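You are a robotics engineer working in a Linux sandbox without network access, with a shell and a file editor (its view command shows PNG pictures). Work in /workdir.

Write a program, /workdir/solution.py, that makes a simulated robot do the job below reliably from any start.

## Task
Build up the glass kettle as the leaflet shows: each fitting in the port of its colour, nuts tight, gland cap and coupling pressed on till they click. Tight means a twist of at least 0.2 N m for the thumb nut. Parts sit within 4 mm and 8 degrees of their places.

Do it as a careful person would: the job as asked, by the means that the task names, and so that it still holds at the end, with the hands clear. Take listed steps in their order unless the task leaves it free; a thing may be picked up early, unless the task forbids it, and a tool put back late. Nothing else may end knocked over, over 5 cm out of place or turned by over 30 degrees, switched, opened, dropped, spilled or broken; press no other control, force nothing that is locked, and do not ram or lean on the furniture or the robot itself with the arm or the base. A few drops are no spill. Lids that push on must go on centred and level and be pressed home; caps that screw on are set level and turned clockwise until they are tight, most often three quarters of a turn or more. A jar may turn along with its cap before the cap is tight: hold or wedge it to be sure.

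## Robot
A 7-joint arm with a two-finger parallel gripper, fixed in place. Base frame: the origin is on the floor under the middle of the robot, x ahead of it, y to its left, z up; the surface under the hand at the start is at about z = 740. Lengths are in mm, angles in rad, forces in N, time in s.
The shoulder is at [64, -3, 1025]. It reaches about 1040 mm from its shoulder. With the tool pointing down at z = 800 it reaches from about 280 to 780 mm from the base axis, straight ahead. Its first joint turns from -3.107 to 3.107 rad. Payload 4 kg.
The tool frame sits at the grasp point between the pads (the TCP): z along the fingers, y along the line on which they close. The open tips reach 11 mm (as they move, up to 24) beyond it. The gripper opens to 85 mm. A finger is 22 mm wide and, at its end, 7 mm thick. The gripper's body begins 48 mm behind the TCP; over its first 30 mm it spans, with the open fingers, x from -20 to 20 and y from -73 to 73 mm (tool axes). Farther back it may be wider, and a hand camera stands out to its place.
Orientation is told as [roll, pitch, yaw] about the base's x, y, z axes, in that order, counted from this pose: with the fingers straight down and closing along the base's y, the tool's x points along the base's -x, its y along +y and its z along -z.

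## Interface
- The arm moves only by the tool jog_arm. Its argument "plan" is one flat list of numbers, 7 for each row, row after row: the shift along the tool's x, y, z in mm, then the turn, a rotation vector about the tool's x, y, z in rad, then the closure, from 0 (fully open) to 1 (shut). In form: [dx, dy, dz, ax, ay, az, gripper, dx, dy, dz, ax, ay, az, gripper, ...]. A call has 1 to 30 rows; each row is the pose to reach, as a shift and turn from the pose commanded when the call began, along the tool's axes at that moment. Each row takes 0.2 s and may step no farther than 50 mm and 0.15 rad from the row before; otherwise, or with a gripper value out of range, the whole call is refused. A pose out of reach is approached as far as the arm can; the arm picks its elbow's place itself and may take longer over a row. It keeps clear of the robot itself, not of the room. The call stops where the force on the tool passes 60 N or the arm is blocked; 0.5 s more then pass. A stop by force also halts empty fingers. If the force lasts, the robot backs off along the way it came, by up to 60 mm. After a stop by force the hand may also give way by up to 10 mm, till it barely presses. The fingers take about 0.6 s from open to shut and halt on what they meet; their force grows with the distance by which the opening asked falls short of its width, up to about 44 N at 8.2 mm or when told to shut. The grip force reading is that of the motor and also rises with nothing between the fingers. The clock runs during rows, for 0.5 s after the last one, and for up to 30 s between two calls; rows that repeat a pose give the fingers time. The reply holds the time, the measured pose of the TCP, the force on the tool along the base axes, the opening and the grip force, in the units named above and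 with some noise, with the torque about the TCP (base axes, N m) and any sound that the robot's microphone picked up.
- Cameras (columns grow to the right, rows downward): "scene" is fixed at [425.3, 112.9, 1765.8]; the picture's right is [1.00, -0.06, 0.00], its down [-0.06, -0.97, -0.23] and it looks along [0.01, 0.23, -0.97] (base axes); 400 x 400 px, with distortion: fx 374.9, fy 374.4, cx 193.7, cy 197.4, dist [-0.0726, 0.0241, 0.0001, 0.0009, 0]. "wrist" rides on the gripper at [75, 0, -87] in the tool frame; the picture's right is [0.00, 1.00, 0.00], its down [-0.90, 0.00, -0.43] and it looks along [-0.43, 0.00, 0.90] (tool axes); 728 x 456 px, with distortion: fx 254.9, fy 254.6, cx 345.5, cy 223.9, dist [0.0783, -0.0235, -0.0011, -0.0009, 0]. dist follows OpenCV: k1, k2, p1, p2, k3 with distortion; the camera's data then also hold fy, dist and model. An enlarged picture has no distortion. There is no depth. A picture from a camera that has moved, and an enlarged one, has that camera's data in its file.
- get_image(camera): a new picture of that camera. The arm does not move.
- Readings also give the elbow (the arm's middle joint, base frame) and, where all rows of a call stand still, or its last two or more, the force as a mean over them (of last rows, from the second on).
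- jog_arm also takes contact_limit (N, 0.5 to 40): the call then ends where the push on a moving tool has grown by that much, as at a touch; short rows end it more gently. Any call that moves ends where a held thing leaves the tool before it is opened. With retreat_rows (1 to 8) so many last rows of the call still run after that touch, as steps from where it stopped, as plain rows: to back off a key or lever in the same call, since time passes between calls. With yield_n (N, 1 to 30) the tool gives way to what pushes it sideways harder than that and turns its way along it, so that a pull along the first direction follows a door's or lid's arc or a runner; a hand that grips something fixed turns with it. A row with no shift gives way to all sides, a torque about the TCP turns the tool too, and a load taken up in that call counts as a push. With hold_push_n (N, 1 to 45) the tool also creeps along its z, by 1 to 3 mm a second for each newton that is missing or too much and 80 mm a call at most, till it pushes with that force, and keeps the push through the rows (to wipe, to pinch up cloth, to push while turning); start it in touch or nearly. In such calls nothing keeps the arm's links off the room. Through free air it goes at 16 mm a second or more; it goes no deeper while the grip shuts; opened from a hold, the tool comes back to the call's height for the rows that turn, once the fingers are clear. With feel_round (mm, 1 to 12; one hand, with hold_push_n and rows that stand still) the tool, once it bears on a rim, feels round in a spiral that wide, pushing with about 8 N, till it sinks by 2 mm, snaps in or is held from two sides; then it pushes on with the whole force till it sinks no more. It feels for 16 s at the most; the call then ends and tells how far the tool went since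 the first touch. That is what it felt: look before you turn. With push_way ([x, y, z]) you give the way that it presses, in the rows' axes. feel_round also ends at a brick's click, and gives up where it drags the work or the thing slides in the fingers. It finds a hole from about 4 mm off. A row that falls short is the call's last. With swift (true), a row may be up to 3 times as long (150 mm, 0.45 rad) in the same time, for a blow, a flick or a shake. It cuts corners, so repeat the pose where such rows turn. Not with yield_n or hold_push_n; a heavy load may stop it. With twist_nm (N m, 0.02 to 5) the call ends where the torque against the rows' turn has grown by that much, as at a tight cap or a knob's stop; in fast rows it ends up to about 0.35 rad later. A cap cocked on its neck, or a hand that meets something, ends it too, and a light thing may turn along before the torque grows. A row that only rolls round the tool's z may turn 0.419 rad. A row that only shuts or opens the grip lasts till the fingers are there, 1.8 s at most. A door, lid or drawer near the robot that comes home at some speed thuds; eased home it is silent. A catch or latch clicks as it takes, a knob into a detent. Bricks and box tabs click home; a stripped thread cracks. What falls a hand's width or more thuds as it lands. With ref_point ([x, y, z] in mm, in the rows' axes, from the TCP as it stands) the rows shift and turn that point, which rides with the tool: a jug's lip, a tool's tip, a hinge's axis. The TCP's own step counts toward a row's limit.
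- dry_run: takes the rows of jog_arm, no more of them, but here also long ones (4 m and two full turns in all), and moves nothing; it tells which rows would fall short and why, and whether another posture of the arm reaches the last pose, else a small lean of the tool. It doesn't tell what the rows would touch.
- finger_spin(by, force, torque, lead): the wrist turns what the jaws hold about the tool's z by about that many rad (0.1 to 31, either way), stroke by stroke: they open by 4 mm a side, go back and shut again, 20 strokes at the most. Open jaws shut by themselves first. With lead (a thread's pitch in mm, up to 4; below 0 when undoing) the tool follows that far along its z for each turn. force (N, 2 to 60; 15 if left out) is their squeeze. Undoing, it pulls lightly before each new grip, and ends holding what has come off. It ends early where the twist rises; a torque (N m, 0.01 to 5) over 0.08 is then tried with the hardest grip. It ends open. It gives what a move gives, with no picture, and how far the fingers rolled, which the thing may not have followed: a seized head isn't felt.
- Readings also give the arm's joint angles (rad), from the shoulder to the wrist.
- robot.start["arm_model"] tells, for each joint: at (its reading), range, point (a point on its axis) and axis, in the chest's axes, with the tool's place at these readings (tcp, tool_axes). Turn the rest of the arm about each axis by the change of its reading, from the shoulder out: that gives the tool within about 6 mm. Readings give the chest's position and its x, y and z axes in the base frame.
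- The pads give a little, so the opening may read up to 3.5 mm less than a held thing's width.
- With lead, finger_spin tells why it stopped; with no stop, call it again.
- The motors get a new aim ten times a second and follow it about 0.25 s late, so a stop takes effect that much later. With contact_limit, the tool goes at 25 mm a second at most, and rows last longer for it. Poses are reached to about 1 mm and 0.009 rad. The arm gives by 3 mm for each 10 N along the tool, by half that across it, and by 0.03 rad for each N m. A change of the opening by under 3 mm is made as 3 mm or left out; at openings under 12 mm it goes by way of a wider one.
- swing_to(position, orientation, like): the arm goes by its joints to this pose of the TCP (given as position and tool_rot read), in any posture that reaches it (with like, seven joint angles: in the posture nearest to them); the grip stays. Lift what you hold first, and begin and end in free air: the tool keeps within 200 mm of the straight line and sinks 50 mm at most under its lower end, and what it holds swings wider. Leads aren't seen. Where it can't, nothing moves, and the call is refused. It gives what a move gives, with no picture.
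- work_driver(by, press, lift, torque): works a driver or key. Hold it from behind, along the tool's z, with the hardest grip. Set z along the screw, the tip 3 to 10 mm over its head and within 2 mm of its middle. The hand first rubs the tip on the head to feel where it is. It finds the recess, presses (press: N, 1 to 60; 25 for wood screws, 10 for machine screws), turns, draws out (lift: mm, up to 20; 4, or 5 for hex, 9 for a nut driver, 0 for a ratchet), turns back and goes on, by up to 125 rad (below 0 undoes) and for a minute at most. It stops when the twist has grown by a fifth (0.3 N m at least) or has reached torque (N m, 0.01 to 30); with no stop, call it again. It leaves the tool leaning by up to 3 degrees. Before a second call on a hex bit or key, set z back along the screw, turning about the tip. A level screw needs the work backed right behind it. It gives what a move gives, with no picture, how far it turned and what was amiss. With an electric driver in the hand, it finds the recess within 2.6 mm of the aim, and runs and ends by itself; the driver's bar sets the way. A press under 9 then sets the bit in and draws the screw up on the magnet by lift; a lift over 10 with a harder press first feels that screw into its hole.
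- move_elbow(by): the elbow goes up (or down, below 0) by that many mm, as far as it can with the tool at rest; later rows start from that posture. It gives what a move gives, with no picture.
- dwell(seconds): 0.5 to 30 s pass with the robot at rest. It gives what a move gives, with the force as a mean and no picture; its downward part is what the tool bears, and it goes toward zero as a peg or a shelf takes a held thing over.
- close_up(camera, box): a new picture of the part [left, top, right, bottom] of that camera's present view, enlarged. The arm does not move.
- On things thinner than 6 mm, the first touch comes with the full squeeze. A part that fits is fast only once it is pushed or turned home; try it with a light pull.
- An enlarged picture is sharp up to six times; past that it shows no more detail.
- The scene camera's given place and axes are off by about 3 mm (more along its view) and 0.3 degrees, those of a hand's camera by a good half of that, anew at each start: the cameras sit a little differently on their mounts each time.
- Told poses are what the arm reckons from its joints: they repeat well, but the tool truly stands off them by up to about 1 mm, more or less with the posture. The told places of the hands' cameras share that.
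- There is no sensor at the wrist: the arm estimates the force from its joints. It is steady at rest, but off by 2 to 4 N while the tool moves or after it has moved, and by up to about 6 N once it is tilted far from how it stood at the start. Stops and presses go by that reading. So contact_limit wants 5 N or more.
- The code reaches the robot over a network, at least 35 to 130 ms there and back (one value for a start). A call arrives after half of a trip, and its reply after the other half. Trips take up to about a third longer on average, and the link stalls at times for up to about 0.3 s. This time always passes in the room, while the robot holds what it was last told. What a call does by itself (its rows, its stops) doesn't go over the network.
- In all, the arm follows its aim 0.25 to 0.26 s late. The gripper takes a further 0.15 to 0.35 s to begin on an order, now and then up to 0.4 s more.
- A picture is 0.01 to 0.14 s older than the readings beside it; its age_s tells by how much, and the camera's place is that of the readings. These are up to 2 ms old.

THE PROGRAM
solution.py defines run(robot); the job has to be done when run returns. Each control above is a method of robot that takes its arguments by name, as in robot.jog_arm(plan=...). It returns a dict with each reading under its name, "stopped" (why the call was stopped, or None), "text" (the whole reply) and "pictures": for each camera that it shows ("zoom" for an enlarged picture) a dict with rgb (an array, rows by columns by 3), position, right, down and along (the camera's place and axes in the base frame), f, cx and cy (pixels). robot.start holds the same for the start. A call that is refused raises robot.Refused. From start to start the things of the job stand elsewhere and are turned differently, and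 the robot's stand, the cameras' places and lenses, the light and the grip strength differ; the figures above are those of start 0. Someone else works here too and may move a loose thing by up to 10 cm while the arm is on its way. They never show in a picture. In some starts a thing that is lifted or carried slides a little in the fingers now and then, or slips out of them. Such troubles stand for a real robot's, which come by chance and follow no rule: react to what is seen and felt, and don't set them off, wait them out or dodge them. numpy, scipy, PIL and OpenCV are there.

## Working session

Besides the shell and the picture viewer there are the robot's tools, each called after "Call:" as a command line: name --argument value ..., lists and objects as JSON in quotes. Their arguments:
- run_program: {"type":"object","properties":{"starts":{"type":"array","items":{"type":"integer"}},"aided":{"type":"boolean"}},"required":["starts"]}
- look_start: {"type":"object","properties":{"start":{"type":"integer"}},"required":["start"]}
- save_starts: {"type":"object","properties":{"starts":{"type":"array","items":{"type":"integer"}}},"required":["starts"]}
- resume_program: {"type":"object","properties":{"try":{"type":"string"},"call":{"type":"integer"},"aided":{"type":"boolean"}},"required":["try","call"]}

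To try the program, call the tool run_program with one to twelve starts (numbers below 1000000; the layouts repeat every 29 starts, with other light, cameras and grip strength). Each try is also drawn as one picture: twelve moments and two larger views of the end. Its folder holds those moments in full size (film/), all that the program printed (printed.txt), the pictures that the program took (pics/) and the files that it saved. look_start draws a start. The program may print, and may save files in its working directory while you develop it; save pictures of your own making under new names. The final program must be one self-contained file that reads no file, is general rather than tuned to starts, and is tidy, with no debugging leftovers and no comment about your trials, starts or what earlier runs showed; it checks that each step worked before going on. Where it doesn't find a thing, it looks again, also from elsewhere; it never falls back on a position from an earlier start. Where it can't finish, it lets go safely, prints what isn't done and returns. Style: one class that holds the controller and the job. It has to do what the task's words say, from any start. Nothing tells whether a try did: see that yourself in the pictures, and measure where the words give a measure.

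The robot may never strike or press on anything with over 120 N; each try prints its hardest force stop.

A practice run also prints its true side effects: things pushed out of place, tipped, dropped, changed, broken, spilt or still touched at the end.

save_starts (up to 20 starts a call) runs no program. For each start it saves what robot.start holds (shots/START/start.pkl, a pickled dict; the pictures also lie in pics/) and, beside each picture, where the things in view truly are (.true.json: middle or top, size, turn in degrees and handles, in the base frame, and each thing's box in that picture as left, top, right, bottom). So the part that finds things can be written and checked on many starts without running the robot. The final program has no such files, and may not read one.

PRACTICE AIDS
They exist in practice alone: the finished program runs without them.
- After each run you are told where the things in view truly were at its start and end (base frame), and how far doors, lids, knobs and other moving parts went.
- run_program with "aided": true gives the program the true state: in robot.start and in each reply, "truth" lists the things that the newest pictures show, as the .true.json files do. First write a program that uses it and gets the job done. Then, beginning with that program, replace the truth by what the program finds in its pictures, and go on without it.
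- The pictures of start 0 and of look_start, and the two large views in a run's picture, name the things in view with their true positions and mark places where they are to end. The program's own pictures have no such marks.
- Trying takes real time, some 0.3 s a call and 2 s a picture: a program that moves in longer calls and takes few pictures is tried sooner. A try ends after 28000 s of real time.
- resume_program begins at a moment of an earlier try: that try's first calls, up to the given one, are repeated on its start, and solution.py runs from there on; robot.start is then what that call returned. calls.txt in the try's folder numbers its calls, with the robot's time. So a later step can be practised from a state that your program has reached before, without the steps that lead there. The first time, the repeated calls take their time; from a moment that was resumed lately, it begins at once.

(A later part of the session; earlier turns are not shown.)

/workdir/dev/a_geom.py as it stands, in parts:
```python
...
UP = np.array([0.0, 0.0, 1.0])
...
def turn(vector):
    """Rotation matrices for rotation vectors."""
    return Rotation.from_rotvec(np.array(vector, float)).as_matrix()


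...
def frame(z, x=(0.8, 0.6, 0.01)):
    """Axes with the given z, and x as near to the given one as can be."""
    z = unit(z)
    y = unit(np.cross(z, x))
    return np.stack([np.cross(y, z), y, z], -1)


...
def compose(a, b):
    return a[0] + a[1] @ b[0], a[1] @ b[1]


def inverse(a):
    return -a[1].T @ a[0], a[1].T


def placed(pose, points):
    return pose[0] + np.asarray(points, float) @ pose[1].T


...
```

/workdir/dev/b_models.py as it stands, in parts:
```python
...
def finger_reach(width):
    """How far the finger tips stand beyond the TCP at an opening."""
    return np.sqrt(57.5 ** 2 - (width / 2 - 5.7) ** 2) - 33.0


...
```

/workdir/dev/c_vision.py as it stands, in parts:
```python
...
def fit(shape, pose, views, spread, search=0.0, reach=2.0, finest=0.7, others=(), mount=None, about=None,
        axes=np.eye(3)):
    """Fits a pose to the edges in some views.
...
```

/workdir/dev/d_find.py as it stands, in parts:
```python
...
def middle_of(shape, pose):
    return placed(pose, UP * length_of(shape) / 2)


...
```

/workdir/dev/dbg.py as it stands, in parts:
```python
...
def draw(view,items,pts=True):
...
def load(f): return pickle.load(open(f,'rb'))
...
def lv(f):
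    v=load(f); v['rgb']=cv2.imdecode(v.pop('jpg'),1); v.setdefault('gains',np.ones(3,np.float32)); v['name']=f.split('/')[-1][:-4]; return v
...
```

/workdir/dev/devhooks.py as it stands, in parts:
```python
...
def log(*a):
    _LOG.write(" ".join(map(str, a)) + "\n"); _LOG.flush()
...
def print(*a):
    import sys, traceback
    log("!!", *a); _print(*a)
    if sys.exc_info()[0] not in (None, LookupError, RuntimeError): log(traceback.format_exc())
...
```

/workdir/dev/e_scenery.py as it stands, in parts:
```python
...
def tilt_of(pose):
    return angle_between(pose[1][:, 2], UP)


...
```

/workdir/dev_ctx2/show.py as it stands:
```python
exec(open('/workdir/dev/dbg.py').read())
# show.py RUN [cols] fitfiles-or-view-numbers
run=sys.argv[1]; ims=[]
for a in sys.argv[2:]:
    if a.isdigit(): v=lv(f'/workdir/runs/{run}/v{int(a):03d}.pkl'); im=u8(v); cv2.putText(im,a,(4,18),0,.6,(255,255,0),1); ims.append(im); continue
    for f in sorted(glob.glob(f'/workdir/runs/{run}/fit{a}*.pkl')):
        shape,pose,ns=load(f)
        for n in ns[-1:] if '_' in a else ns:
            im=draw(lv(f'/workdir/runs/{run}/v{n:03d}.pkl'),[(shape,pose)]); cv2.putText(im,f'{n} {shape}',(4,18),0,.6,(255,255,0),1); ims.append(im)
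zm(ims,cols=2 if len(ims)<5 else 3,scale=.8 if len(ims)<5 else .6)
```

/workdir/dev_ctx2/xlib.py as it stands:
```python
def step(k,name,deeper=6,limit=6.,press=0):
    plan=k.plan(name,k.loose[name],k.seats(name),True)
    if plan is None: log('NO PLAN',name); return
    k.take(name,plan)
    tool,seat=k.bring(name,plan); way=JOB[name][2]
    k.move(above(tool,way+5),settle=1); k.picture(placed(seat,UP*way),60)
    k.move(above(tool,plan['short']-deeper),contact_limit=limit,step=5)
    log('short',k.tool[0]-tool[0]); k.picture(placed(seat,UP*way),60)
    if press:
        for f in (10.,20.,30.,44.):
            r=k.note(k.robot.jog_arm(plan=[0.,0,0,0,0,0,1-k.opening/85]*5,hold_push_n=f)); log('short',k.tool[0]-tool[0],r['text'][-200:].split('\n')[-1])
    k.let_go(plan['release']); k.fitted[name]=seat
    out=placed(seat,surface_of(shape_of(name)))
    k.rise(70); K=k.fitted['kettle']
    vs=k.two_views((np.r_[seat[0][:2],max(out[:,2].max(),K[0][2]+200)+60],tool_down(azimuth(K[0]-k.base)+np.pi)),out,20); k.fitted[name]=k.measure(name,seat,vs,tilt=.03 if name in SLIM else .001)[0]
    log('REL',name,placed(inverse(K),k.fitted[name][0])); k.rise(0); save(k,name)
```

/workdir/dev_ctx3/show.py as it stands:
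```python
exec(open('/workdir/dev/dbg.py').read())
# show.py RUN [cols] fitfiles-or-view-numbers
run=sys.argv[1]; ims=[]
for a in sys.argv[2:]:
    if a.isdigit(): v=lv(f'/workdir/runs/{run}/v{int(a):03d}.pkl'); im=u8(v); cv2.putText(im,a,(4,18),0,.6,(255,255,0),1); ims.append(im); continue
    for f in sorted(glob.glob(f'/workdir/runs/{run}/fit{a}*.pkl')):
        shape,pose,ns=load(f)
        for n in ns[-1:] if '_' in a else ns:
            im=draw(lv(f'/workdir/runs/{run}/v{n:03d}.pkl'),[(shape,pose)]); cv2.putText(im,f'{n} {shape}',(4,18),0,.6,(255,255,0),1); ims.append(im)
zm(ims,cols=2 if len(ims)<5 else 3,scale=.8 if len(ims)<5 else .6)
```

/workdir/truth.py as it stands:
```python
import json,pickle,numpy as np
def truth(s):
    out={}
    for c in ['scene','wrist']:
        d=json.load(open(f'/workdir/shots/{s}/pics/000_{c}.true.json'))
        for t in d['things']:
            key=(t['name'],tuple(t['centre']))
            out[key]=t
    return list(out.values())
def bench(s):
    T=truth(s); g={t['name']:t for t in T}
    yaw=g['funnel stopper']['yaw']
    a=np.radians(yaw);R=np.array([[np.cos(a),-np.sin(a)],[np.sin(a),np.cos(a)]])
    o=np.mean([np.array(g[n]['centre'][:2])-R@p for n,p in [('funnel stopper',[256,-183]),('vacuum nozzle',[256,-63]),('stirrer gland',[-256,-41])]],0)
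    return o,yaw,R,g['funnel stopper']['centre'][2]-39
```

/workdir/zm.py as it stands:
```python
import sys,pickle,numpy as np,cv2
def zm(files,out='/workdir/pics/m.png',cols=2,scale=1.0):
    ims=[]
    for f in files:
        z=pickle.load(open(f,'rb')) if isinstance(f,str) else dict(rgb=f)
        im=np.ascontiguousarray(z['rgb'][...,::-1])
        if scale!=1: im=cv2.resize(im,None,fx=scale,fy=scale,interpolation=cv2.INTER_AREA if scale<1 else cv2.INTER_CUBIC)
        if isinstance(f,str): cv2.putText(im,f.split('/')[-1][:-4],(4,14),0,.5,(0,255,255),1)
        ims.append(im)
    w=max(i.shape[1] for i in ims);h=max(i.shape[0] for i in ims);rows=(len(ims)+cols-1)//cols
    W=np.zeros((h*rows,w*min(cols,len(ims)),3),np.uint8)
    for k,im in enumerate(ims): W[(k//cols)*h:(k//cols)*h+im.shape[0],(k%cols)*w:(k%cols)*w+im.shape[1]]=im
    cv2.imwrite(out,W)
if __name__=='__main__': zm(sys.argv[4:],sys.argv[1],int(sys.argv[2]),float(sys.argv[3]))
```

```bash
cd /workdir && cat dev/devhooks.py && cat dev/x5.py dev/x8.py build.py ed.py && cat L S C B && cat dev/dbg.py && ls runs | tail -30
```

```text
import pickle, time
_LOG = open("log.txt", "w")
np.set_printoptions(suppress=True, linewidth=250, precision=2)
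_T0 = time.time()
def log(*a):
    _LOG.write(" ".join(map(str, a)) + "\n"); _LOG.flush()
class _Spy:
    def __init__(s, r):
        s.r, s.start, s.Refused, s.n, s.clock, s.truth = r, r.start, r.Refused, 0, 0, None
    def __getattr__(s, name):
        def call(**kw):
            s.n += 1
            try:
                r = getattr(s.r, name)(**kw)
            except s.r.Refused as e:
                log("  #%d" % s.n, name, "REFUSED", e); raise
            s.clock = r.get("clock", s.clock)
            if r.get("truth"): s.truth = r["truth"]
            if name == "close_up":
                log("  #%d pic" % s.n, kw["box"]); return r
            if name == "get_image": return r
            extra = {k: v for k, v in r.items() if k not in ("clock", "position", "tool_rot", "contact_force", "ft_torque", "width", "grasp_force", "joint angles", "elbow", "chest position", "chest axes", "text", "stopped", "pictures", "truth", "joints allow a turn about the tool's z of", "mean force") and not k.startswith("stopped in")}
            opts = {k: v for k, v in kw.items() if k not in ("plan", "position", "orientation", "like")}
            log("  #%d t%.0f r%.0f" % (s.n, s.clock, time.time() - _T0), name[:5], len(kw.get("plan", [])) // 7, opts or "", "p", r.get("position"), r.get("tool_rot"), "f", r.get("contact_force"), "tz", r.get("ft_torque")[2], "w", r.get("width"), r.get("grasp_force"), "q3 %.1f" % r["joint angles"][2], (r["stopped"] or "").replace("the force on the tool changed by as much as was asked; the commanded pose now lies on the row's line, as far along as the tool got", "TOUCH"), extra or "")
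            return r
        return call
def keep(name, view):
    v = {k: view[k] for k in ("gains", "f", "width", "centre", "eye", "axes", "tool") if k in view}
    v["jpg"] = cv2.imencode(".jpg", np.clip(view["rgb"], 0, 255).astype(np.uint8), [cv2.IMWRITE_JPEG_QUALITY, 97, cv2.IMWRITE_JPEG_SAMPLING_FACTOR, cv2.IMWRITE_JPEG_SAMPLING_FACTOR_444])[1]
    pickle.dump(v, open(name + ".pkl", "wb"))
import base64, zlib
def rv(R): return np.degrees(turn_of(R))
def dpose(a, b): return "d %s tilt %.1f" % (b[0] - a[0], np.degrees(angle_between(a[1][:, 2], b[1][:, 2])))
def save(k, tag):
    d = {a: b for a, b in k.__dict__.items() if a not in ("robot", "_last")}; d["lens"] = dict(d["lens"], rgb=np.zeros(d["lens"]["rgb"].shape, np.uint8))
    d["scenery"] = np.float32(d["scenery"]); pickle.dump((k.robot.n, d), open("state_%03d_%s.pkl" % (k.robot.n, tag.replace(" ", "")), "wb"))
    log("== state", k.robot.n, tag)
def begin(robot):
    robot = _Spy(robot)
    if _STATE is None: return KettleBuilder(robot)
    k = KettleBuilder.__new__(KettleBuilder); robot.n, d = pickle.loads(zlib.decompress(base64.b64decode(_STATE)))
    k.__dict__.update(dict(moved=[], tried=[], leeway=0.0), **d); k.robot = robot
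    if "position" in robot.start: k.note(robot.start)
    return k
_print = print
def print(*a):
    import sys, traceback
    log("!!", *a); _print(*a)
    if sys.exc_info()[0] not in (None, LookupError, RuntimeError): log(traceback.format_exc())
def _wrap(name, after):
    f = getattr(KettleBuilder, name, None)
    if f is None: return
    def g(self, *a, **kw):
        t = time.process_time(); held = self.held and dict(self.held); r = f(self, *a, **kw); after(self, r, held, time.process_time() - t, *a, **kw); return r
    setattr(KettleBuilder, name, g)
def _pic(k, v, held, t, *a, **kw):
    keep("v%03d" % k.robot.n, v); v["n"] = k.robot.n; k._last = v
def _fits(shape, pose, views):
    pickle.dump((shape, pose, [v.get("n") for v in views]), open("fit%03d_%s.pkl" % (views[-1].get("n", 0), shape), "wb"))
_NAMES={'stirrer':'paddle stirrer','ring':'seal ring','plate':'head plate','gland':'stirrer gland','pocket':'thermometer pocket','thermometer':'stem thermometer','funnel':'dropping funnel','stopper':'funnel stopper','condenser':'coil condenser','nozzle':'vacuum nozzle','cap':'gland cap','coupling':'stirrer coupling','nut':'thumb nut'}
def _true(k, shape, pose):
    T = k.robot.truth
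    T = T.get("things", T.get("zoom", [])) if isinstance(T, dict) else T
    T = [t for t in T or [] if t.get("name") == _NAMES.get(shape)]
    if not T: return ""
    c = middle_of(shape, pose) + (pose[1] @ [0, 11, 0] if shape == "plate" else 0); t = min(T, key=lambda t: np.linalg.norm(c - t["centre"]))
    return "ERR %s %.0f" % ((c - t["centre"]).round(1), np.degrees(tilt_of(pose)) - t.get("tilt", 0))
def _like(shape, pose, views):
    return likeness(shape, pose[0][None], pose[1][None, :, 2], views)[0]
def _meas(k, r, held, t, name, pose, views, *a, **kw):
    if _QUIET: return
    K = k.fitted["kettle"]
    log("MEASURE", views[-1].get("n"), name, dpose(pose, r[0]), "rel", placed(inverse(K), r[0][0]), "tiltabs %.1f" % np.degrees(tilt_of(r[0])), "support %.2f" % r[1], _true(k, shape_of(name), r[0])); _fits(shape_of(name), r[0], views)
def _held(k, r, held, t, *a, **kw):
    pose = compose(k.tool, k.held["pose"]); sh = shape_of(held["name"]); g = placed(inverse(held["pose"]), UP * 16)
    sup = fit(sh, pose, [k._last], [1e-3] * 3 + [1e-5] * 3, 0, 0.4, 0.4)[1]
    log("HELD", k._last["n"], held["name"], placed(k.held["pose"], g) - UP * 16, rv(k.held["pose"][1] @ held["pose"][1].T), "support %.2f cpu %.1f" % (sup, t), _true(k, sh, pose), "was", _true(k, sh, compose(k.tool, held["pose"]))); _fits(sh, pose, [k._last])
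def _plan(k, r, held, t, name, *a, **kw):
    log("PLAN", name, r and "cost %.2f on %s lean %.0f pickz %.2f open %.0f rel %.0f short %d" % (r["cost"], r["on"][0], np.degrees(np.arccos(np.clip(-r["on"][1][2, 2], -1, 1))), (k.loose[name][1] @ r["on"][1])[2, 2], r["opening"], r["release"], r["short"]), "cpu %.1f" % t, "leeway %d" % k.leeway if k.leeway else "")
def _ident(k, r, held, t, *a, **kw):
    log("IDENT cpu %.0f" % t, {n: (middle_of(shape_of(n), p).round().astype(int).tolist(), int(np.degrees(tilt_of(p)))) for n, p in k.loose.items()})
def _ins(k, r, held, t, name, plan):
    log("INSERT", name, r, compose(k.tool, k.held["pose"])[0] - k.seat_of(name)[0])
_wrap("picture", _pic); _wrap("measure", _meas); _wrap("measure_held", _held); _wrap("plan", _plan); _wrap("identify", _ident); _wrap("insert", _ins)
def _judge(k, r, held, t, name, pose, views):
    if not _QUIET: log("JUDGE", name, [v["n"] for v in views], middle_of(shape_of(name), r[1]).round(), "tilt %.0f" % np.degrees(tilt_of(r[1])), "merit %.2f" % r[0])
    with open("judged.pkl", "ab") as f: pickle.dump((name, pose, [v["n"] for v in views], r), f)
_wrap("judge", _judge)
_wrap("candidates", lambda k, r, h, t, *a: log("CANDS cpu %.0f" % t, len(r)))
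_wrap("snap", lambda k, r, h, t: log("SNAP", k.clicked, k.force))
_wrap("check", lambda k, r, h, t, name, *a: log("CHECK", name, r and round(r, 2)))
_wrap("screw", lambda k, r, h, t, name, *a: log("SCREW", name, a, r))
_wrap("press", lambda k, r, h, t, name, *a: log("PRESS", name, k.clicked))
_wrap("lying_on", lambda k, r, h, t, name: r and log("LYING ON", name, r))
_wrap("complete", lambda k, r, h, t, name: save(k, name))
_wrap("tighten_nuts", lambda k, r, h, t: save(k, "tight"))
_wrap("survey", lambda k, r, h, t: (log("SURVEY cpu %.0f" % t, len(k.scenery), len(k.bare_spots)), save(k, "survey")))
_wrap("find_kettle", lambda k, r, h, t: log("KETTLE", k.fitted["kettle"][0], rv(k.fitted["kettle"][1]), k.mount * [1, 1, 1, 1e3, 1e3, 1e3]))
_QUIET = []
def _quiet(name):
    f = getattr(KettleBuilder, name)
    def g(self, *a):
        if name == "identify" and "plate" not in self.fitted and not self.loose and len(a[0]) > 5: pickle.dump((self.fitted["kettle"], self.mount, [v["n"] for v in a[0]], self.base), open("tour.pkl", "wb"))
        _QUIET.append(1)
        try: return f(self, *a)
        finally: _QUIET.pop()
    setattr(KettleBuilder, name, g)
_quiet("identify"); _quiet("judge_in"); _quiet("follow_kettle"); _wrap("follow_kettle", lambda k, r, h, t: log("FOLLOW", k.fitted["kettle"][0]))
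_TOTAL = []
class _Stop(BaseException): pass
def _limit(k, r, held, t):
    _TOTAL.append(1)
    if k.setbacks >= _MAX or len(_TOTAL) >= 3 * _MAX: raise _Stop()
_MAX = 3
_wrap("recover", _limit)

def run(robot):
    k = begin(robot)
    if _STATE is not None:
        k.find_kettle = k.survey = lambda: k.__dict__.pop("survey" if "find_kettle" not in k.__dict__ else "find_kettle")
        done, complete, tighten = set(k.fitted), k.complete, k.tighten_nuts
        KettleBuilder.complete = lambda s, name: None if name in done else complete(name)
        if "gland" in done or k.fitted.get("nut 3", (UP * 1e4,))[0][2] < k.seat_of("nut 3")[0][2] + 2: KettleBuilder.tighten_nuts = lambda s: None
    try:
        k.build()
    except _Stop:
        log("!! DEV LIMIT")
    except Exception:
        import traceback; log(traceback.format_exc())
    import resource; log("END clock", k.robot.clock, "cpu", time.process_time(), "mem", resource.getrusage(resource.RUSAGE_SELF).ru_maxrss // 1000)
_complete = KettleBuilder.complete
KettleBuilder.complete = lambda s, name: None if name in NUTS else _complete(s, name)
KettleBuilder.tighten_nuts = lambda s: None

def run(robot):
    k = begin(robot)
    if _STATE is not None:
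        k.find_kettle = k.survey = lambda: k.__dict__.pop("survey" if "find_kettle" not in k.__dict__ else "find_kettle")
        done, complete, tighten = set(k.fitted), k.complete, k.tighten_nuts
        KettleBuilder.complete = lambda s, name: None if name in done else complete(name)
        if "gland" in done or k.fitted.get("nut 3", (UP * 1e4,))[0][2] < k.seat_of("nut 3")[0][2] + 2: KettleBuilder.tighten_nuts = lambda s: None
    try:
        k.build()
    except _Stop:
        log("!! DEV LIMIT")
    except Exception:
        import traceback; log(traceback.format_exc())
    import resource; log("END clock", k.robot.clock, "cpu", time.process_time(), "mem", resource.getrusage(resource.RUSAGE_SELF).ru_maxrss // 1000)
import glob,sys,base64,zlib
# usage: build.py [exp.py [state.pkl]]  -> solution.py ; without argument the final program
parts=[open(f).read() for f in sorted(glob.glob('/workdir/dev/[a-h]_*.py'))]
if len(sys.argv)>1:
    state=base64.b64encode(zlib.compress(open(sys.argv[2],'rb').read())) if len(sys.argv)>2 else None
    parts+=['\n\n_STATE=%r\n'%state,open('/workdir/dev/devhooks.py').read(),open('/workdir/dev/xlib.py').read(),open(sys.argv[1]).read()]
else: parts+=[open('/workdir/dev/z_run.py').read()]
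open('/workdir/solution.py','w').write(''.join(parts))
def sub(p,a,b,c=1):
    p=p if '/' in p or p.endswith('.py') else __import__('glob').glob('/workdir/dev/%s_*.py'%p)[0]
    s=open(p).read(); assert s.count(a)>=1,(p,a); assert c==0 or s.count(a)==c,(p,a,s.count(a)); open(p,'w').write(s.replace(a,b))
def span(p,a,b,new):
    p=p if '/' in p or p.endswith('.py') else __import__('glob').glob('/workdir/dev/%s_*.py'%p)[0]
    s=open(p).read(); assert s.count(a)==1,(p,a,s.count(a)); i=s.index(a); j=s.index(b,i+1) if b else len(s); open(p,'w').write(s[:i]+new+s[j:])
#!/bin/bash
# L RUN [grep-args]: condensed log
grep -v " pic " runs/$1*/log.txt | sed -E 's/np\.(float64|int64)\(([^)]*)\)/\2/g; s/array//g; s/ r[0-9]+ / /; s/jog_a/j/; s/, /,/g' | cut -c1-${W:-210}
#!/bin/bash
# S RUN [from-regex [to-regex]]: events only
W=${W:-170} ./L $1 | sed -n "/${2:-SURVEY}/,/${3:-ENDX}/p" | grep -E "SNAP|PLAN|MEAS|HELD|INSERT|CHECK|SCREW|PRESS|!!|Trace|END|SURVEY|KETTLE|state|JUDGE|LYING|stopped in.*(force|block|left|short)|heard" | sed -E 's/ +/ /g'
#!/bin/bash
# C RUN FROM TO: compact calls between call numbers
./L $1 2>/dev/null >/dev/null; grep -v " pic " runs/$1*/log.txt | awk -v a=$2 -v b=$3 '/^  #/{n=substr($1,2)+0} n>=a&&n<=b' | sed -E "s/'push_way': \[[^]]*\],? ?//; s/\{'contact_limit': 7.0\}/CL/; s/'hold_push_n'/push/; s/ r[0-9]+ / /; s/jog_a/j/; s/, /,/g; s/\] \[[-0-9.,]*\] f/] f/; s/ tz [-0-9.]+//; s/ q3 [-0-9.]+//; s/stopped in row//; s/ +/ /g" | cut -c1-${W:-170}
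#!/bin/bash
# B RUN [n lines] [which]: lines before each setback
grep -v " pic " runs/$1*/log.txt | sed -E "s/np\.(float64|int64)\(([^)]*)\)/\2/g; s/'push_way': \[[^]]*\],? ?//; s/\{'contact_limit': 7.0\}/CL/; s/'hold_push_n'/push/; s/ r[0-9]+ / /; s/jog_a/j/; s/, /,/g; s/\] \[[-0-9.,]*\] f/] f/; s/ tz [-0-9.]+//; s/ q3 [-0-9.]+//; s/stopped in row//; s/ +/ /g; s/ rel \[[^]]*\]//; s/ cpu [0-9.]+//; s/tiltabs/ta/; s/support/sup/" | grep -B${2:-8} -m${3:-9} "!! Try" | cut -c1-${W:-150}
import sys,glob,pickle,time
sys.path.insert(0,'/workdir')
exec(''.join(open(f).read() for f in sorted(glob.glob('/workdir/dev/[a-e]_*.py'))))
from zm import zm
from truth import truth,bench
def draw(view,items,pts=True):
    im=u8(view).copy()
    for shape,pose in items:
        e=edges_of(shape,pose,view)
        if e is None: continue
        px=edge_pixels(e,pose,view)[0]; off,m,sc=nearest_edges(e,pose,view,0.7)
        for u,ok in zip(px,(m>0.3)&(np.abs(off)<0.45+.7*sc)):
            cv2.circle(im,tuple((u*16).astype(int)),12,(0,255,255) if ok else (255,0,255),-1,cv2.LINE_AA,4)
    return im
def load(f): return pickle.load(open(f,'rb'))
np.set_printoptions(suppress=True,linewidth=200,precision=3)
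def lv(f):
    v=load(f); v['rgb']=cv2.imdecode(v.pop('jpg'),1); v.setdefault('gains',np.ones(3,np.float32)); v['name']=f.split('/')[-1][:-4]; return v
def judged(run):
    J=[]
    with open(run+'/judged.pkl','rb') as f:
        while True:
            try: J.append(pickle.load(f))
            except EOFError: return J
def lvs(pat): return [lv(f) for f in sorted(glob.glob('/workdir/'+pat))]
def u8(v): return np.clip(v['rgb']*v['gains'],0,255).astype(np.uint8)
NAMES={'paddle stirrer':'stirrer','seal ring':'ring','head plate':'plate','stirrer gland':'gland','thermometer pocket':'pocket','stem thermometer':'thermometer','dropping funnel':'funnel','funnel stopper':'stopper','coil condenser':'condenser','vacuum nozzle':'nozzle','gland cap':'cap','stirrer coupling':'coupling','thumb nut':'nut','glass kettle':'kettle'}
def crop(v,shape,pose,im=None,size=360,pad=12):
    im=draw(v,[(shape,pose)]) if im is None else im
    F=SHAPES[shape]; r=(np.hypot(F[:,0],F[:,1])+F[:,[2,4]].max(1)).max()
    px,d=project(v,placed(pose,[[0,0,0],[0,0,length_of(shape)]])); h=np.abs(px[0]-px[1]).max()/2+(r+pad)*v['f']/d.min(); c=px.mean(0)
    k=size/2/h; return cv2.warpAffine(im,np.array([[k,0,size/2-k*c[0]],[0,k,size/2-k*c[1]]]),(size,size),flags=cv2.INTER_CUBIC)
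def survey_data(s,run='010'):
    K=load(f'/workdir/runs/{run}_start{s}/kettle.pkl'); vs=lvs(f'runs/{run}_start{s}/v*_survey.pkl'); ks=lvs(f'runs/{run}_start{s}/v*_kettle.pkl')
    o,yaw,R,z=bench(s); mount=np.zeros(6)
    for v in ks: remount(v,mount)
    pose,sup=fit('kettle',(np.r_[o,740],turn(UP*np.radians(yaw))),ks[:3],[5,5,.02,.003,.003,.03],reach=5,mount=mount)
    for v in vs+ks: remount(v,mount)
    return pose,vs,ks
def tour(s):
    run=glob.glob(f'/workdir/runs/*_start{s}/tour.pkl')[-1][:-9]; K,mount,ns,base=load(run+'/tour.pkl')
    close=[lv(f'{run}/v{n:03d}.pkl') for n in ns]; wide=[lv(f'{run}/v{n+1:03d}.pkl') for n in ns]
    for v,n in zip(close,ns): v['n']=n
    return K,close,wide,base
024_start42
025_start58
025_start59
025_start60
025_start61
025_start62
025_start63
025_start64
025_start65
025_start66
025_start67
026_start68
026_start69
026_start70
026_start71
026_start72
026_start73
026_start74
026_start75
028_start76
028_start77
028_start78
029_start79
029_start80
029_start81
029_start82
029_start83
029_start84
029_start85
029_start86
```

```bash
cd /workdir && cat dev/show.py dev/xlib.py; for s in 79 80 81 82 83 84 85 86; do echo == $s; W=200 ./S 029_start$s | grep -E "PLAN stirrer|HELD [0-9]+ stirrer|INSERT stirrer|CHECK stirrer|!!" | head -14; done
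```

```text
exec(open('/workdir/dev/dbg.py').read())
# show.py RUN NNN (plain view) | NNN_ (fit overlay on last view) | NNN+ (overlay on all its views); optional shape after _ or +
import re
run=glob.glob(f'/workdir/runs/{sys.argv[1]}')[0]; ims=[]
for a in sys.argv[2:]:
    n,k,sh=re.match(r'(\d+)([_+]?)(.*)',a).groups(); n=int(n)
    if not k: v=lv(f'{run}/v{n:03d}.pkl'); im=u8(v); cv2.putText(im,a,(4,18),0,.6,(255,255,0),1); ims.append(im); continue
    for f in sorted(glob.glob(f'{run}/fit{n:03d}_{sh}*.pkl')):
        shape,pose,ns=load(f)
        for m in ns[-1:] if k=='_' else ns:
            im=draw(lv(f'{run}/v{m:03d}.pkl'),[(shape,pose)]); cv2.putText(im,f'{m} {shape}',(4,18),0,.6,(255,255,0),1); ims.append(im)
zm(ims,cols=2 if len(ims)<5 else 3,scale=.9 if len(ims)<5 else .62)
== 79
PLAN stirrer cost 1.55 on [ 0.83 18.49 138.21] lean 75 pickz -0.93 open 32 rel 32 short 0 cpu 5.4 
HELD 158 stirrer [ 0.2 0.02 -0.49] [ -0. -12.8 0. ] support 0.73 cpu 1.1 ERR [-1.9 0.3 -0.1] -1 was ERR [-9.7 4.8 -1.8] -14
INSERT stirrer True [0.42 0.16 0.65]
CHECK stirrer 1.31
!! Trying again: the fingers missed the funnel.
!! Trying again: the condenser slipped out of the fingers.
!! The kettle is built up.
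== 80
PLAN stirrer cost 4.11 on [ -0.51 -18.49 130. ] lean 90 pickz -0.96 open 32 rel 24 short 0 cpu 1.7 
HELD 184 stirrer [0.63 0.17 0.21] [-0. 0.08 -0.01] support 0.30 cpu 0.1 ERR [-2.7 -5.5 -1.6] -3 was ERR [-2.7 -5.7 -0.9] -3
INSERT stirrer True [-1.12 -0.56 -1.88]
CHECK stirrer 0.34
!! Trying again: the plate isn't where it was.
!! The kettle is built up.
== 81
PLAN stirrer cost 3.88 on [ 19.51 -6.32 104.71] lean 75 pickz -0.80 open 32 rel 24 short 0 cpu 1.9 
HELD 191 stirrer [ 0.77 -0.6 0.45] [ 0.01 -1.04 -0.02] support 0.58 cpu 0.1 ERR [ 0.2 -0.2 -0.3] 0 was ERR [ 0.2 -0.9 0.5] -1
INSERT stirrer True [-0.29 0.81 -0.43]
CHECK stirrer 0.76
!! Trying again: the fingers missed the coupling.
!! The kettle is built up.
== 82
PLAN stirrer cost 2.49 on [ -8. -17.34 137.54] lean 45 pickz -0.55 open 32 rel 32 short 0 cpu 1.5 
HELD 148 stirrer [-0.08 0.01 -0.03] [-0.03 -0.57 0.03] support 0.56 cpu 0.1 ERR [0. 0.1 0.5] -1 was ERR [ 0.2 -0.2 0.4] -2
INSERT stirrer True [0.62 0.22 0.96]
CHECK stirrer 1.18
!! The kettle is built up.
== 83
PLAN stirrer cost 2.20 on [ -3.43 -20.22 131.21] lean 75 pickz -0.93 open 32 rel 32 short 0 cpu 4.5 
HELD 160 stirrer [-0.62 0.43 -0.21] [-0. -0.17 0. ] support 0.35 cpu 0.1 ERR [-8.4 2.7 0.7] -13 was ERR [-8.6 2.3 0. ] -13
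INSERT stirrer False [ 2.93 -3.06 110.63]
HELD 184 stirrer [-1.43 0.13 -0.49] [-0. -0.29 0. ] support 0.30 cpu 0.1 ERR [-8.3 3.3 -0.9] -17 was ERR [-8.4 3.2 -2.4] -17
INSERT stirrer False [ -7.3 6.11 109.33]
!! Trying again: the stirrer doesn't go in.
PLAN stirrer cost 2.97 on [ -4.2 -16.18 109.72] lean 60 pickz -0.79 open 32 rel 32 short 4 cpu 4.8 
HELD 227 stirrer [1.1 0.4 0.62] [-0.01 -0.95 0.02] support 0.69 cpu 0.1 ERR [ 0.6 -0.2 -0.2] 0 was ERR [ 0.4 -0.6 1. ] -1
INSERT stirrer True [ 0.83 -0.04 4.3 ]
CHECK stirrer 0.83
!! The kettle is built up.
== 84
PLAN stirrer None cpu 1.9 
PLAN stirrer None cpu 1.7 leeway 3
PLAN stirrer cost 3.04 on [ -2.82 20.31 131.21] lean 75 pickz -0.87 open 32 rel 32 short 0 cpu 1.6 leeway 6
!! Trying again: the stirrer slipped out of the fingers.
PLAN stirrer cost 3.03 on [ -6.06 13.83 111.04] lean 45 pickz -0.53 open 32 rel 32 short 0 cpu 5.8 leeway 6
!! Trying again: the stirrer isn't where it was.
PLAN stirrer cost 2.99 on [ -6.03 13.84 107.54] lean 45 pickz -0.53 open 32 rel 32 short 0 cpu 5.3 leeway 6
HELD 231 stirrer [-1.64 0.08 -1.1 ] [-0.02 -0.33 0.02] support 0.70 cpu 1.0 ERR [-3.1 1. -1.7] -5 was ERR [-3.5 1.1 -3.6] -5
INSERT stirrer True [ 0.91 0.53 -0.88]
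CHECK stirrer -0.47
!! Trying again: the fingers missed the cap.
!! The kettle is built up.
== 85
!! Trying again: the thermometer isn't where it was.
PLAN stirrer cost 1.80 on [ -4.22 18.02 138.21] lean 75 pickz -0.93 open 32 rel 32 short 0 cpu 3.4 
HELD 188 stirrer [-0.37 0.18 -0.1 ] [-0. -0.17 0. ] support 0.31 cpu 0.1 ERR [-4.3 2.4 1.1] -9 was ERR [-4.5 2.3 0.7] -9
INSERT stirrer True [-0.37 0.37 0.87]
CHECK stirrer None
!! Trying again: the stirrer doesn't sit in its place.
PLAN stirrer cost 0.47 on [ 0. 0. 170.] lean 0 pickz -1.00 open 32 rel 32 short 0 cpu 1.1 
!! Trying again: the stirrer isn't where it was.
!! DEV LIMIT
== 86
PLAN stirrer cost 3.04 on [ -6.32 -15.24 130. ] lean 90 pickz -0.99 open 32 rel 24 short 0 cpu 3.9 
HELD 168 stirrer [0.57 0.54 0.2 ] [ 0. -0.41 -0.01] support 0.58 cpu 0.1 ERR [ 0.4 0.4 -1. ] 1 was ERR [-0.3 0.2 -0.5] 0
INSERT stirrer True [-0.13 -0.28 -0.69]
CHECK stirrer 0.83
!! The kettle is built up.
```

```bash
cd /workdir && python3 - <<'E'
exec(open('/workdir/dev/dbg.py').read())
ims=[]
for s,n in ((79,158),(83,160),(85,188),(84,231),(80,184),(86,168)):
    run=f'runs/029_start{s}'; shape,pose,ns=load(f'{run}/fit{n}_stirrer.pkl'); v=lv(f'{run}/v{n}.pkl')
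    im=draw(v,[(shape,pose)]); cv2.putText(im,f'{s} {n}',(4,18),0,.6,(255,255,0),1); ims.append(im)
zm(ims,cols=2,scale=.9)
E
```

```text
(no output)
```

View /workdir/pics/m.png

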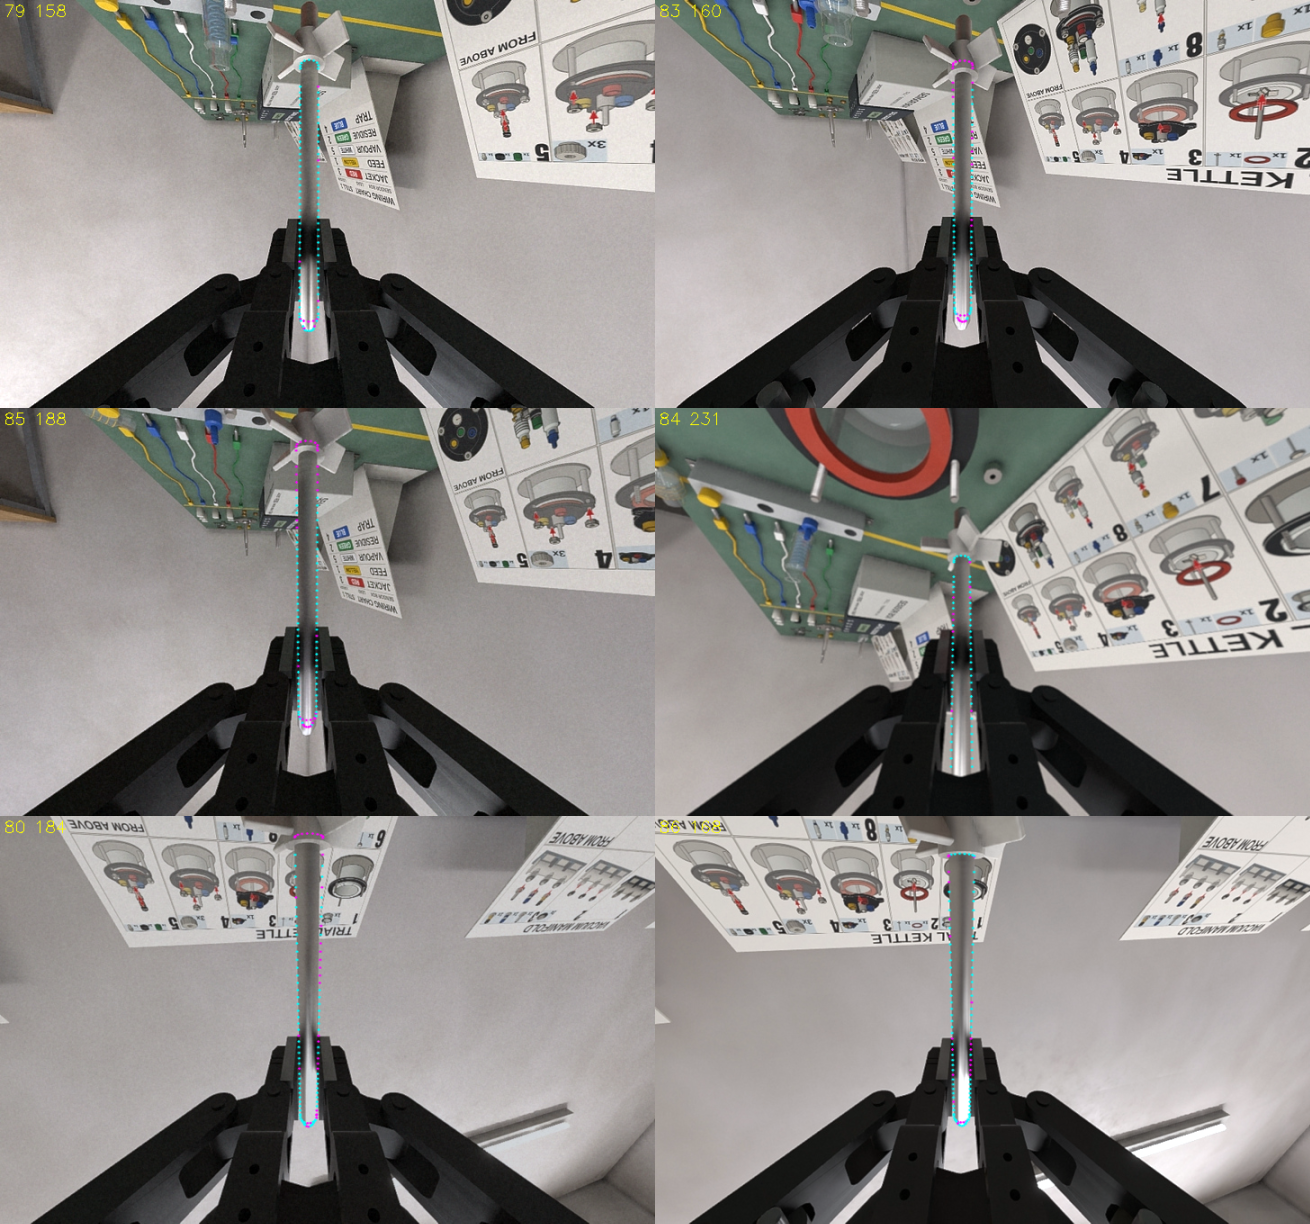

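```bash
cd /workdir && cat > dev/t26.py <<'E'
import re,glob,sys
rows=[]
for f in sorted(sum((glob.glob(f'/workdir/runs/{r}_start*/log.txt') for r in sys.argv[1].split(',')),[])):
    plan={}
    for l in open(f):
        m=re.match(r'PLAN (\w+)( \d)? cost (\S+) on \[(.*?)\] lean (\d+) pickz (\S+)',l)
        if m: o=[float(x) for x in m[4].split()]; plan[m[1]]=(int(m[5]),(o[0]**2+o[1]**2)**.5,o[2],m[6])
        m=re.match(r'HELD (\d+) (\w+)( \d)? .*support (\S+) cpu \S+ ERR \[(.*?)\] (\S+) was ERR \[(.*?)\] (\S+)',l)
        if m and m[2] in sys.argv[2:]:
            n=lambda s:sum(float(x)**2 for x in s.split())**.5
            rows.append((m[2],plan[m[2]],f.split('/')[-2][-2:],m[1],m[4],n(m[5]),m[6],n(m[7]),m[8]))
for r in sorted(rows): print('%-11s lean %2d off %4.1f at %5.1f pz %s'%(r[0],*r[1]),'s%s #%s sup %s err %.1f %s was %.1f %s'%r[2:])
E
python3 dev/t26.py 026,028,029 stirrer pocket thermometer funnel condenser
```

```text
condenser   lean  0 off  0.0 at 132.7 pz -1.00 s77 #627 sup 0.45 err 3.7 -1 was 4.3 -0
condenser   lean  0 off  0.0 at 132.7 pz -1.00 s79 #561 sup 0.45 err 4.2 -1 was 3.1 -1
condenser   lean  0 off  0.0 at 132.7 pz -1.00 s83 #542 sup 0.51 err 4.0 0 was 3.0 0
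condenser   lean  0 off  0.0 at 132.7 pz -1.00 s84 #602 sup 0.49 err 3.2 0 was 3.3 0
condenser   lean  0 off  0.0 at 132.7 pz -1.00 s86 #484 sup 0.54 err 3.1 -0 was 2.5 -1
condenser   lean 15 off  3.7 at 134.7 pz -0.97 s82 #468 sup 0.43 err 3.3 0 was 3.7 0
condenser   lean 60 off 12.3 at 130.1 pz -0.86 s81 #561 sup 0.56 err 2.7 -0 was 3.7 -1
condenser   lean 90 off 14.2 at 121.5 pz -1.00 s80 #554 sup 0.46 err 4.0 -0 was 3.5 -1
funnel      lean 60 off 12.3 at 134.1 pz -0.93 s79 #454 sup 0.66 err 0.5 0 was 0.8 0
funnel      lean 60 off 12.4 at 130.6 pz -0.88 s84 #524 sup 0.61 err 0.4 0 was 0.3 0
funnel      lean 60 off 12.4 at 130.6 pz -0.89 s82 #403 sup 0.61 err 0.8 -1 was 1.8 -1
funnel      lean 75 off 12.9 at  90.2 pz -0.98 s81 #487 sup 0.55 err 0.8 1 was 0.2 0
funnel      lean 75 off 13.7 at 129.4 pz -0.98 s80 #437 sup 0.57 err 0.9 0 was 0.8 -1
funnel      lean 75 off 13.7 at 129.4 pz -0.96 s77 #479 sup 0.59 err 0.4 -0 was 1.5 -1
funnel      lean 75 off 17.4 at  91.9 pz -0.95 s77 #553 sup 0.56 err 0.6 -1 was 1.8 -1
funnel      lean 75 off 18.2 at 128.1 pz -0.85 s86 #422 sup 0.55 err 0.5 0 was 0.3 0
funnel      lean 90 off 13.4 at  91.0 pz -1.00 s83 #479 sup 0.39 err 0.2 0 was 0.9 0
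funnel      lean 90 off 18.2 at 120.0 pz -1.00 s77 #516 sup 0.63 err 0.9 1 was 2.4 0
pocket      lean  0 off  0.0 at  95.7 pz -1.00 s80 #353 sup 0.64 err 1.0 -1 was 1.4 -1
pocket      lean 75 off 16.2 at  84.1 pz -0.98 s82 #317 sup 0.37 err 0.9 -2 was 1.2 -2
pocket      lean 75 off 16.2 at  84.1 pz -0.98 s84 #443 sup 0.43 err 0.8 1 was 1.0 -1
pocket      lean 75 off 18.2 at  84.1 pz -0.97 s79 #340 sup 0.43 err 0.6 -0 was 1.4 -1
pocket      lean 90 off 14.2 at  84.5 pz -0.99 s81 #404 sup 0.55 err 2.5 -1 was 1.9 -2
pocket      lean 90 off 14.2 at  84.5 pz -0.99 s83 #398 sup 0.49 err 3.3 -2 was 2.9 -3
pocket      lean 90 off 16.2 at  79.5 pz -0.99 s86 #342 sup 0.63 err 2.0 -1 was 1.3 -2
pocket      lean 90 off 18.2 at  79.5 pz -0.98 s77 #323 sup 0.67 err 0.2 -2 was 1.1 -2
stirrer     lean 45 off 15.1 at 107.5 pz -0.53 s84 #231 sup 0.70 err 3.7 -5 was 5.1 -5
stirrer     lean 45 off 19.1 at 137.5 pz -0.55 s82 #148 sup 0.56 err 0.5 -1 was 0.5 -2
stirrer     lean 60 off 12.6 at 133.3 pz -0.82 s77 #157 sup 0.61 err 1.6 -0 was 1.7 -1
stirrer     lean 60 off 16.7 at 109.7 pz -0.79 s83 #227 sup 0.69 err 0.7 0 was 1.2 -1
stirrer     lean 75 off 16.5 at 104.7 pz -0.93 s76 #160 sup 0.51 err 4.1 -1 was 4.2 -1
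stirrer     lean 75 off 16.5 at 108.2 pz -0.93 s78 #160 sup 0.45 err 3.8 1 was 3.7 1
stirrer     lean 75 off 18.5 at 138.2 pz -0.93 s85 #188 sup 0.31 err 5.0 -9 was 5.1 -9
stirrer     lean 75 off 18.5 at 138.2 pz -0.93 s79 #158 sup 0.73 err 1.9 -1 was 11.0 -14
stirrer     lean 75 off 20.5 at 104.7 pz -0.80 s81 #191 sup 0.58 err 0.4 0 was 1.0 -1
stirrer     lean 75 off 20.5 at 131.2 pz -0.93 s83 #160 sup 0.35 err 8.9 -13 was 8.9 -13
stirrer     lean 75 off 20.5 at 131.2 pz -0.93 s83 #184 sup 0.30 err 9.0 -17 was 9.3 -17
stirrer     lean 90 off 16.5 at 130.0 pz -0.99 s86 #168 sup 0.58 err 1.1 1 was 0.6 0
stirrer     lean 90 off 18.5 at 130.0 pz -0.96 s80 #184 sup 0.30 err 6.3 -3 was 6.4 -3
thermometer lean  0 off  0.0 at 102.9 pz -1.00 s79 #372 sup 0.77 err 1.3 -1 was 2.8 -2
thermometer lean 60 off 11.7 at  94.2 pz -0.94 s81 #446 sup 0.51 err 1.5 -0 was 1.8 -1
thermometer lean 75 off 11.4 at  87.4 pz -0.99 s86 #381 sup 0.76 err 1.0 -0 was 0.5 -2
thermometer lean 75 off 15.4 at  88.4 pz -0.98 s84 #483 sup 0.63 err 0.9 0 was 1.0 -1
thermometer lean 75 off 17.4 at  91.9 pz -0.91 s82 #362 sup 0.62 err 0.6 -0 was 0.9 -2
thermometer lean 75 off 17.4 at  91.9 pz -0.94 s77 #442 sup 0.61 err 1.1 -0 was 0.8 -1
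thermometer lean 90 off 13.4 at  90.5 pz -0.98 s77 #400 sup 0.72 err 1.0 1 was 0.5 -1
thermometer lean 90 off 13.4 at  90.5 pz -0.99 s77 #359 sup 0.69 err 1.4 -0 was 0.1 -1
thermometer lean 90 off 17.4 at  84.0 pz -0.95 s83 #438 sup 0.65 err 1.0 0 was 1.7 -1
thermometer lean 90 off 17.4 at  84.0 pz -0.96 s80 #394 sup 0.69 err 1.2 0 was 0.8 -1
```

```bash
cd /workdir && cat > dev/t27.py <<'E'
exec(open('/workdir/dev/dbg.py').read())
import re
def cases(shapes,runs=('026','028','029')):
    out=[]
    for f in sorted(sum((glob.glob(f'/workdir/runs/{r}_start*/log.txt') for r in runs),[])):
        run=f[:-8]
        for l in open(f):
            m=re.match(r'HELD (\d+) (\w+)( \d)? \[(.*?)\] \[(.*?)\] support (\S+) cpu \S+ ERR \[(.*?)\] (\S+) was ERR \[(.*?)\] (\S+)',l)
            if m and m[2] in shapes:
                n=int(m[1]); shape,pose,_=load(f'{run}/fit{n:03d}_{m[2]}.pkl'); v=lv(f'{run}/v{n:03d}.pkl')
                A=lambda s:np.array([float(x) for x in s.split()])
                true=middle_of(shape,pose)-A(m[7]); tilt=np.degrees(tilt_of(pose))-float(m[8])
                h=compose(inverse(v['tool']),pose); R0=turn(np.radians(A(m[5]))).T@h[1]
                g=placed(inverse(h),UP*16+A(m[4])); was=compose(v['tool'],(UP*16-R0@g,R0))
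                out.append(dict(tag=run[-2:]+'#%d'%n,shape=shape,pose=pose,was=was,view=v,true=true,tilt=tilt,run=run,n=n))
    return out
def err(c,pose):
    e=(middle_of(c['shape'],pose)-c['true'])@c['view']['tool'][1]
    return '%5.1f %5.1f %5.1f %4.0f'%(*e,np.degrees(tilt_of(pose))-c['tilt'])
if __name__=='__main__':
  for c in cases(sys.argv[1:]):
    v,shape,pose=c['view'],c['shape'],c['was']; tool=v['tool']
    pads=placed(tool,UP*(finger_reach(v['width'])-8)); about=placed(inverse(pose),pads); closing=tool[1][:,1]
    res=[]
    for angle in np.arange(-0.36,0.37,0.06):
        axes=turn(angle*closing)@pose[1]; p=(pads-axes@about,axes)
        for search,reach,finest in ((2.5,1.5,.8),(0,.8,.4)):
            p,s=fit(shape,p,[v],[0.3,2.0,2.0,0.05,.001,.001],search,reach,finest,about=about,axes=frame(pose[1][:,2],closing))
        res.append((s,angle,p))
    s,a,p=max(res,key=lambda r:r[0])
    print(c['tag'],shape[:4],'was',err(c,pose),'| old',err(c,c['pose']),'| new',err(c,p),'sup %.2f a %.2f'%(s,a))
E
OMP_NUM_THREADS=1 python3 dev/t27.py stirrer pocket; for s in 028_start76 028_start78 029_start85; do ls runs/$s | grep -v pkl; done
```

```text
76#160 stir was   1.3   0.7  -3.9   -1 | old   1.7   0.8  -3.6   -1 | new   2.3   0.7  -2.3    3 sup 0.62 a -0.18
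77#157 stir was  -0.0  -0.6  -1.5   -0 | old   0.2  -0.9  -1.3    0 | new   0.6  -0.9   0.1    1 sup 0.67 a 0.00
77#323 pock was  -1.0  -0.2   0.1   -2 | old  -0.2  -0.1  -0.1   -2 | new  -0.6  -0.1   0.3   -2 sup 0.69 a -0.12
78#160 stir was   2.2   0.0  -3.0    1 | old   1.6  -0.3  -3.4    1 | new   1.5  -0.4   0.3    2 sup 0.59 a 0.00
79#158 stir was   4.6  -0.7  -9.9  -14 | old   0.6  -0.7  -1.7   -1 | new  -0.1  -0.7  -2.4   -2 sup 0.75 a -0.12
79#340 pock was   0.7  -0.0  -1.1   -1 | old   0.2  -0.1  -0.6    0 | new  -0.7   0.1   0.8   -1 sup 0.52 a -0.06
80#184 stir was   1.0  -0.5  -6.3   -3 | old   1.6  -0.4  -6.1   -3 | new   0.4  -0.7  -1.3   -0 sup 0.56 a 0.00
80#353 pock was   1.1  -0.3   0.6   -1 | old   0.9   0.1   0.5   -1 | new   0.7  -0.0   1.8   -0 sup 0.77 a -0.06
81#191 stir was  -0.3   0.7  -0.8   -1 | old   0.4   0.1  -0.2    0 | new   0.6   0.1   0.2    1 sup 0.69 a 0.00
81#404 pock was   1.0   0.5  -1.5   -2 | old   1.1   0.4  -2.2   -1 | new  -0.2   0.4   0.1   -2 sup 0.57 a 0.12
82#148 stir was  -0.0  -0.1  -0.4   -2 | old  -0.4  -0.0  -0.3   -1 | new  -0.6  -0.0  -0.0   -1 sup 0.57 a 0.00
82#317 pock was   0.2  -0.8  -0.8   -2 | old   0.5  -0.2  -0.8   -2 | new  -1.1  -0.3   1.0   -1 sup 0.52 a 0.00
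83#160 stir was   2.3   0.0  -8.6  -13 | old   1.6   0.5  -8.7  -13 | new  -0.1   0.5  -2.5   -3 sup 0.61 a -0.12
83#184 stir was   4.7   0.9  -8.0  -17 | old   3.2   1.0  -8.3  -17 | new   0.8   0.5   2.9   -0 sup 0.66 a -0.30
83#227 stir was  -1.1  -0.4  -0.1   -1 | old  -0.1  -0.0   0.6    0 | new  -0.1  -0.0   1.6    0 sup 0.71 a 0.06
83#398 pock was   0.6  -0.2  -2.7   -3 | old   0.8   0.1  -3.2   -2 | new  -0.6   0.2  -0.5   -2 sup 0.60 a 0.06
84#231 stir was   5.2   0.1  -0.0   -5 | old   3.5   0.2  -1.1   -5 | new   4.6   0.1   0.4   -2 sup 0.71 a -0.06
84#443 pock was   0.1   0.1  -1.0   -1 | old   0.1   0.7   0.4    1 | new  -0.3   0.8   1.1   -1 sup 0.48 a -0.06
85#188 stir was   0.7  -0.3  -5.1   -9 | old   0.2  -0.1  -5.0   -9 | new  -0.7   0.1  -2.0   -2 sup 0.72 a -0.06
86#168 stir was   0.4   0.0  -0.3    1 | old   1.0   0.5   0.1    1 | new   1.3   0.5   1.1    2 sup 0.62 a -0.12
86#342 pock was   0.6   0.8  -0.8   -2 | old   1.1   1.0  -1.3   -1 | new   0.1   1.0   0.2   -1 sup 0.67 a 0.12
calls.txt
film
film.png
log.txt
pics
printed.txt
solution.py
calls.txt
film
film.png
log.txt
pics
printed.txt
solution.py
calls.txt
film
film.png
log.txt
pics
printed.txt
solution.py
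```

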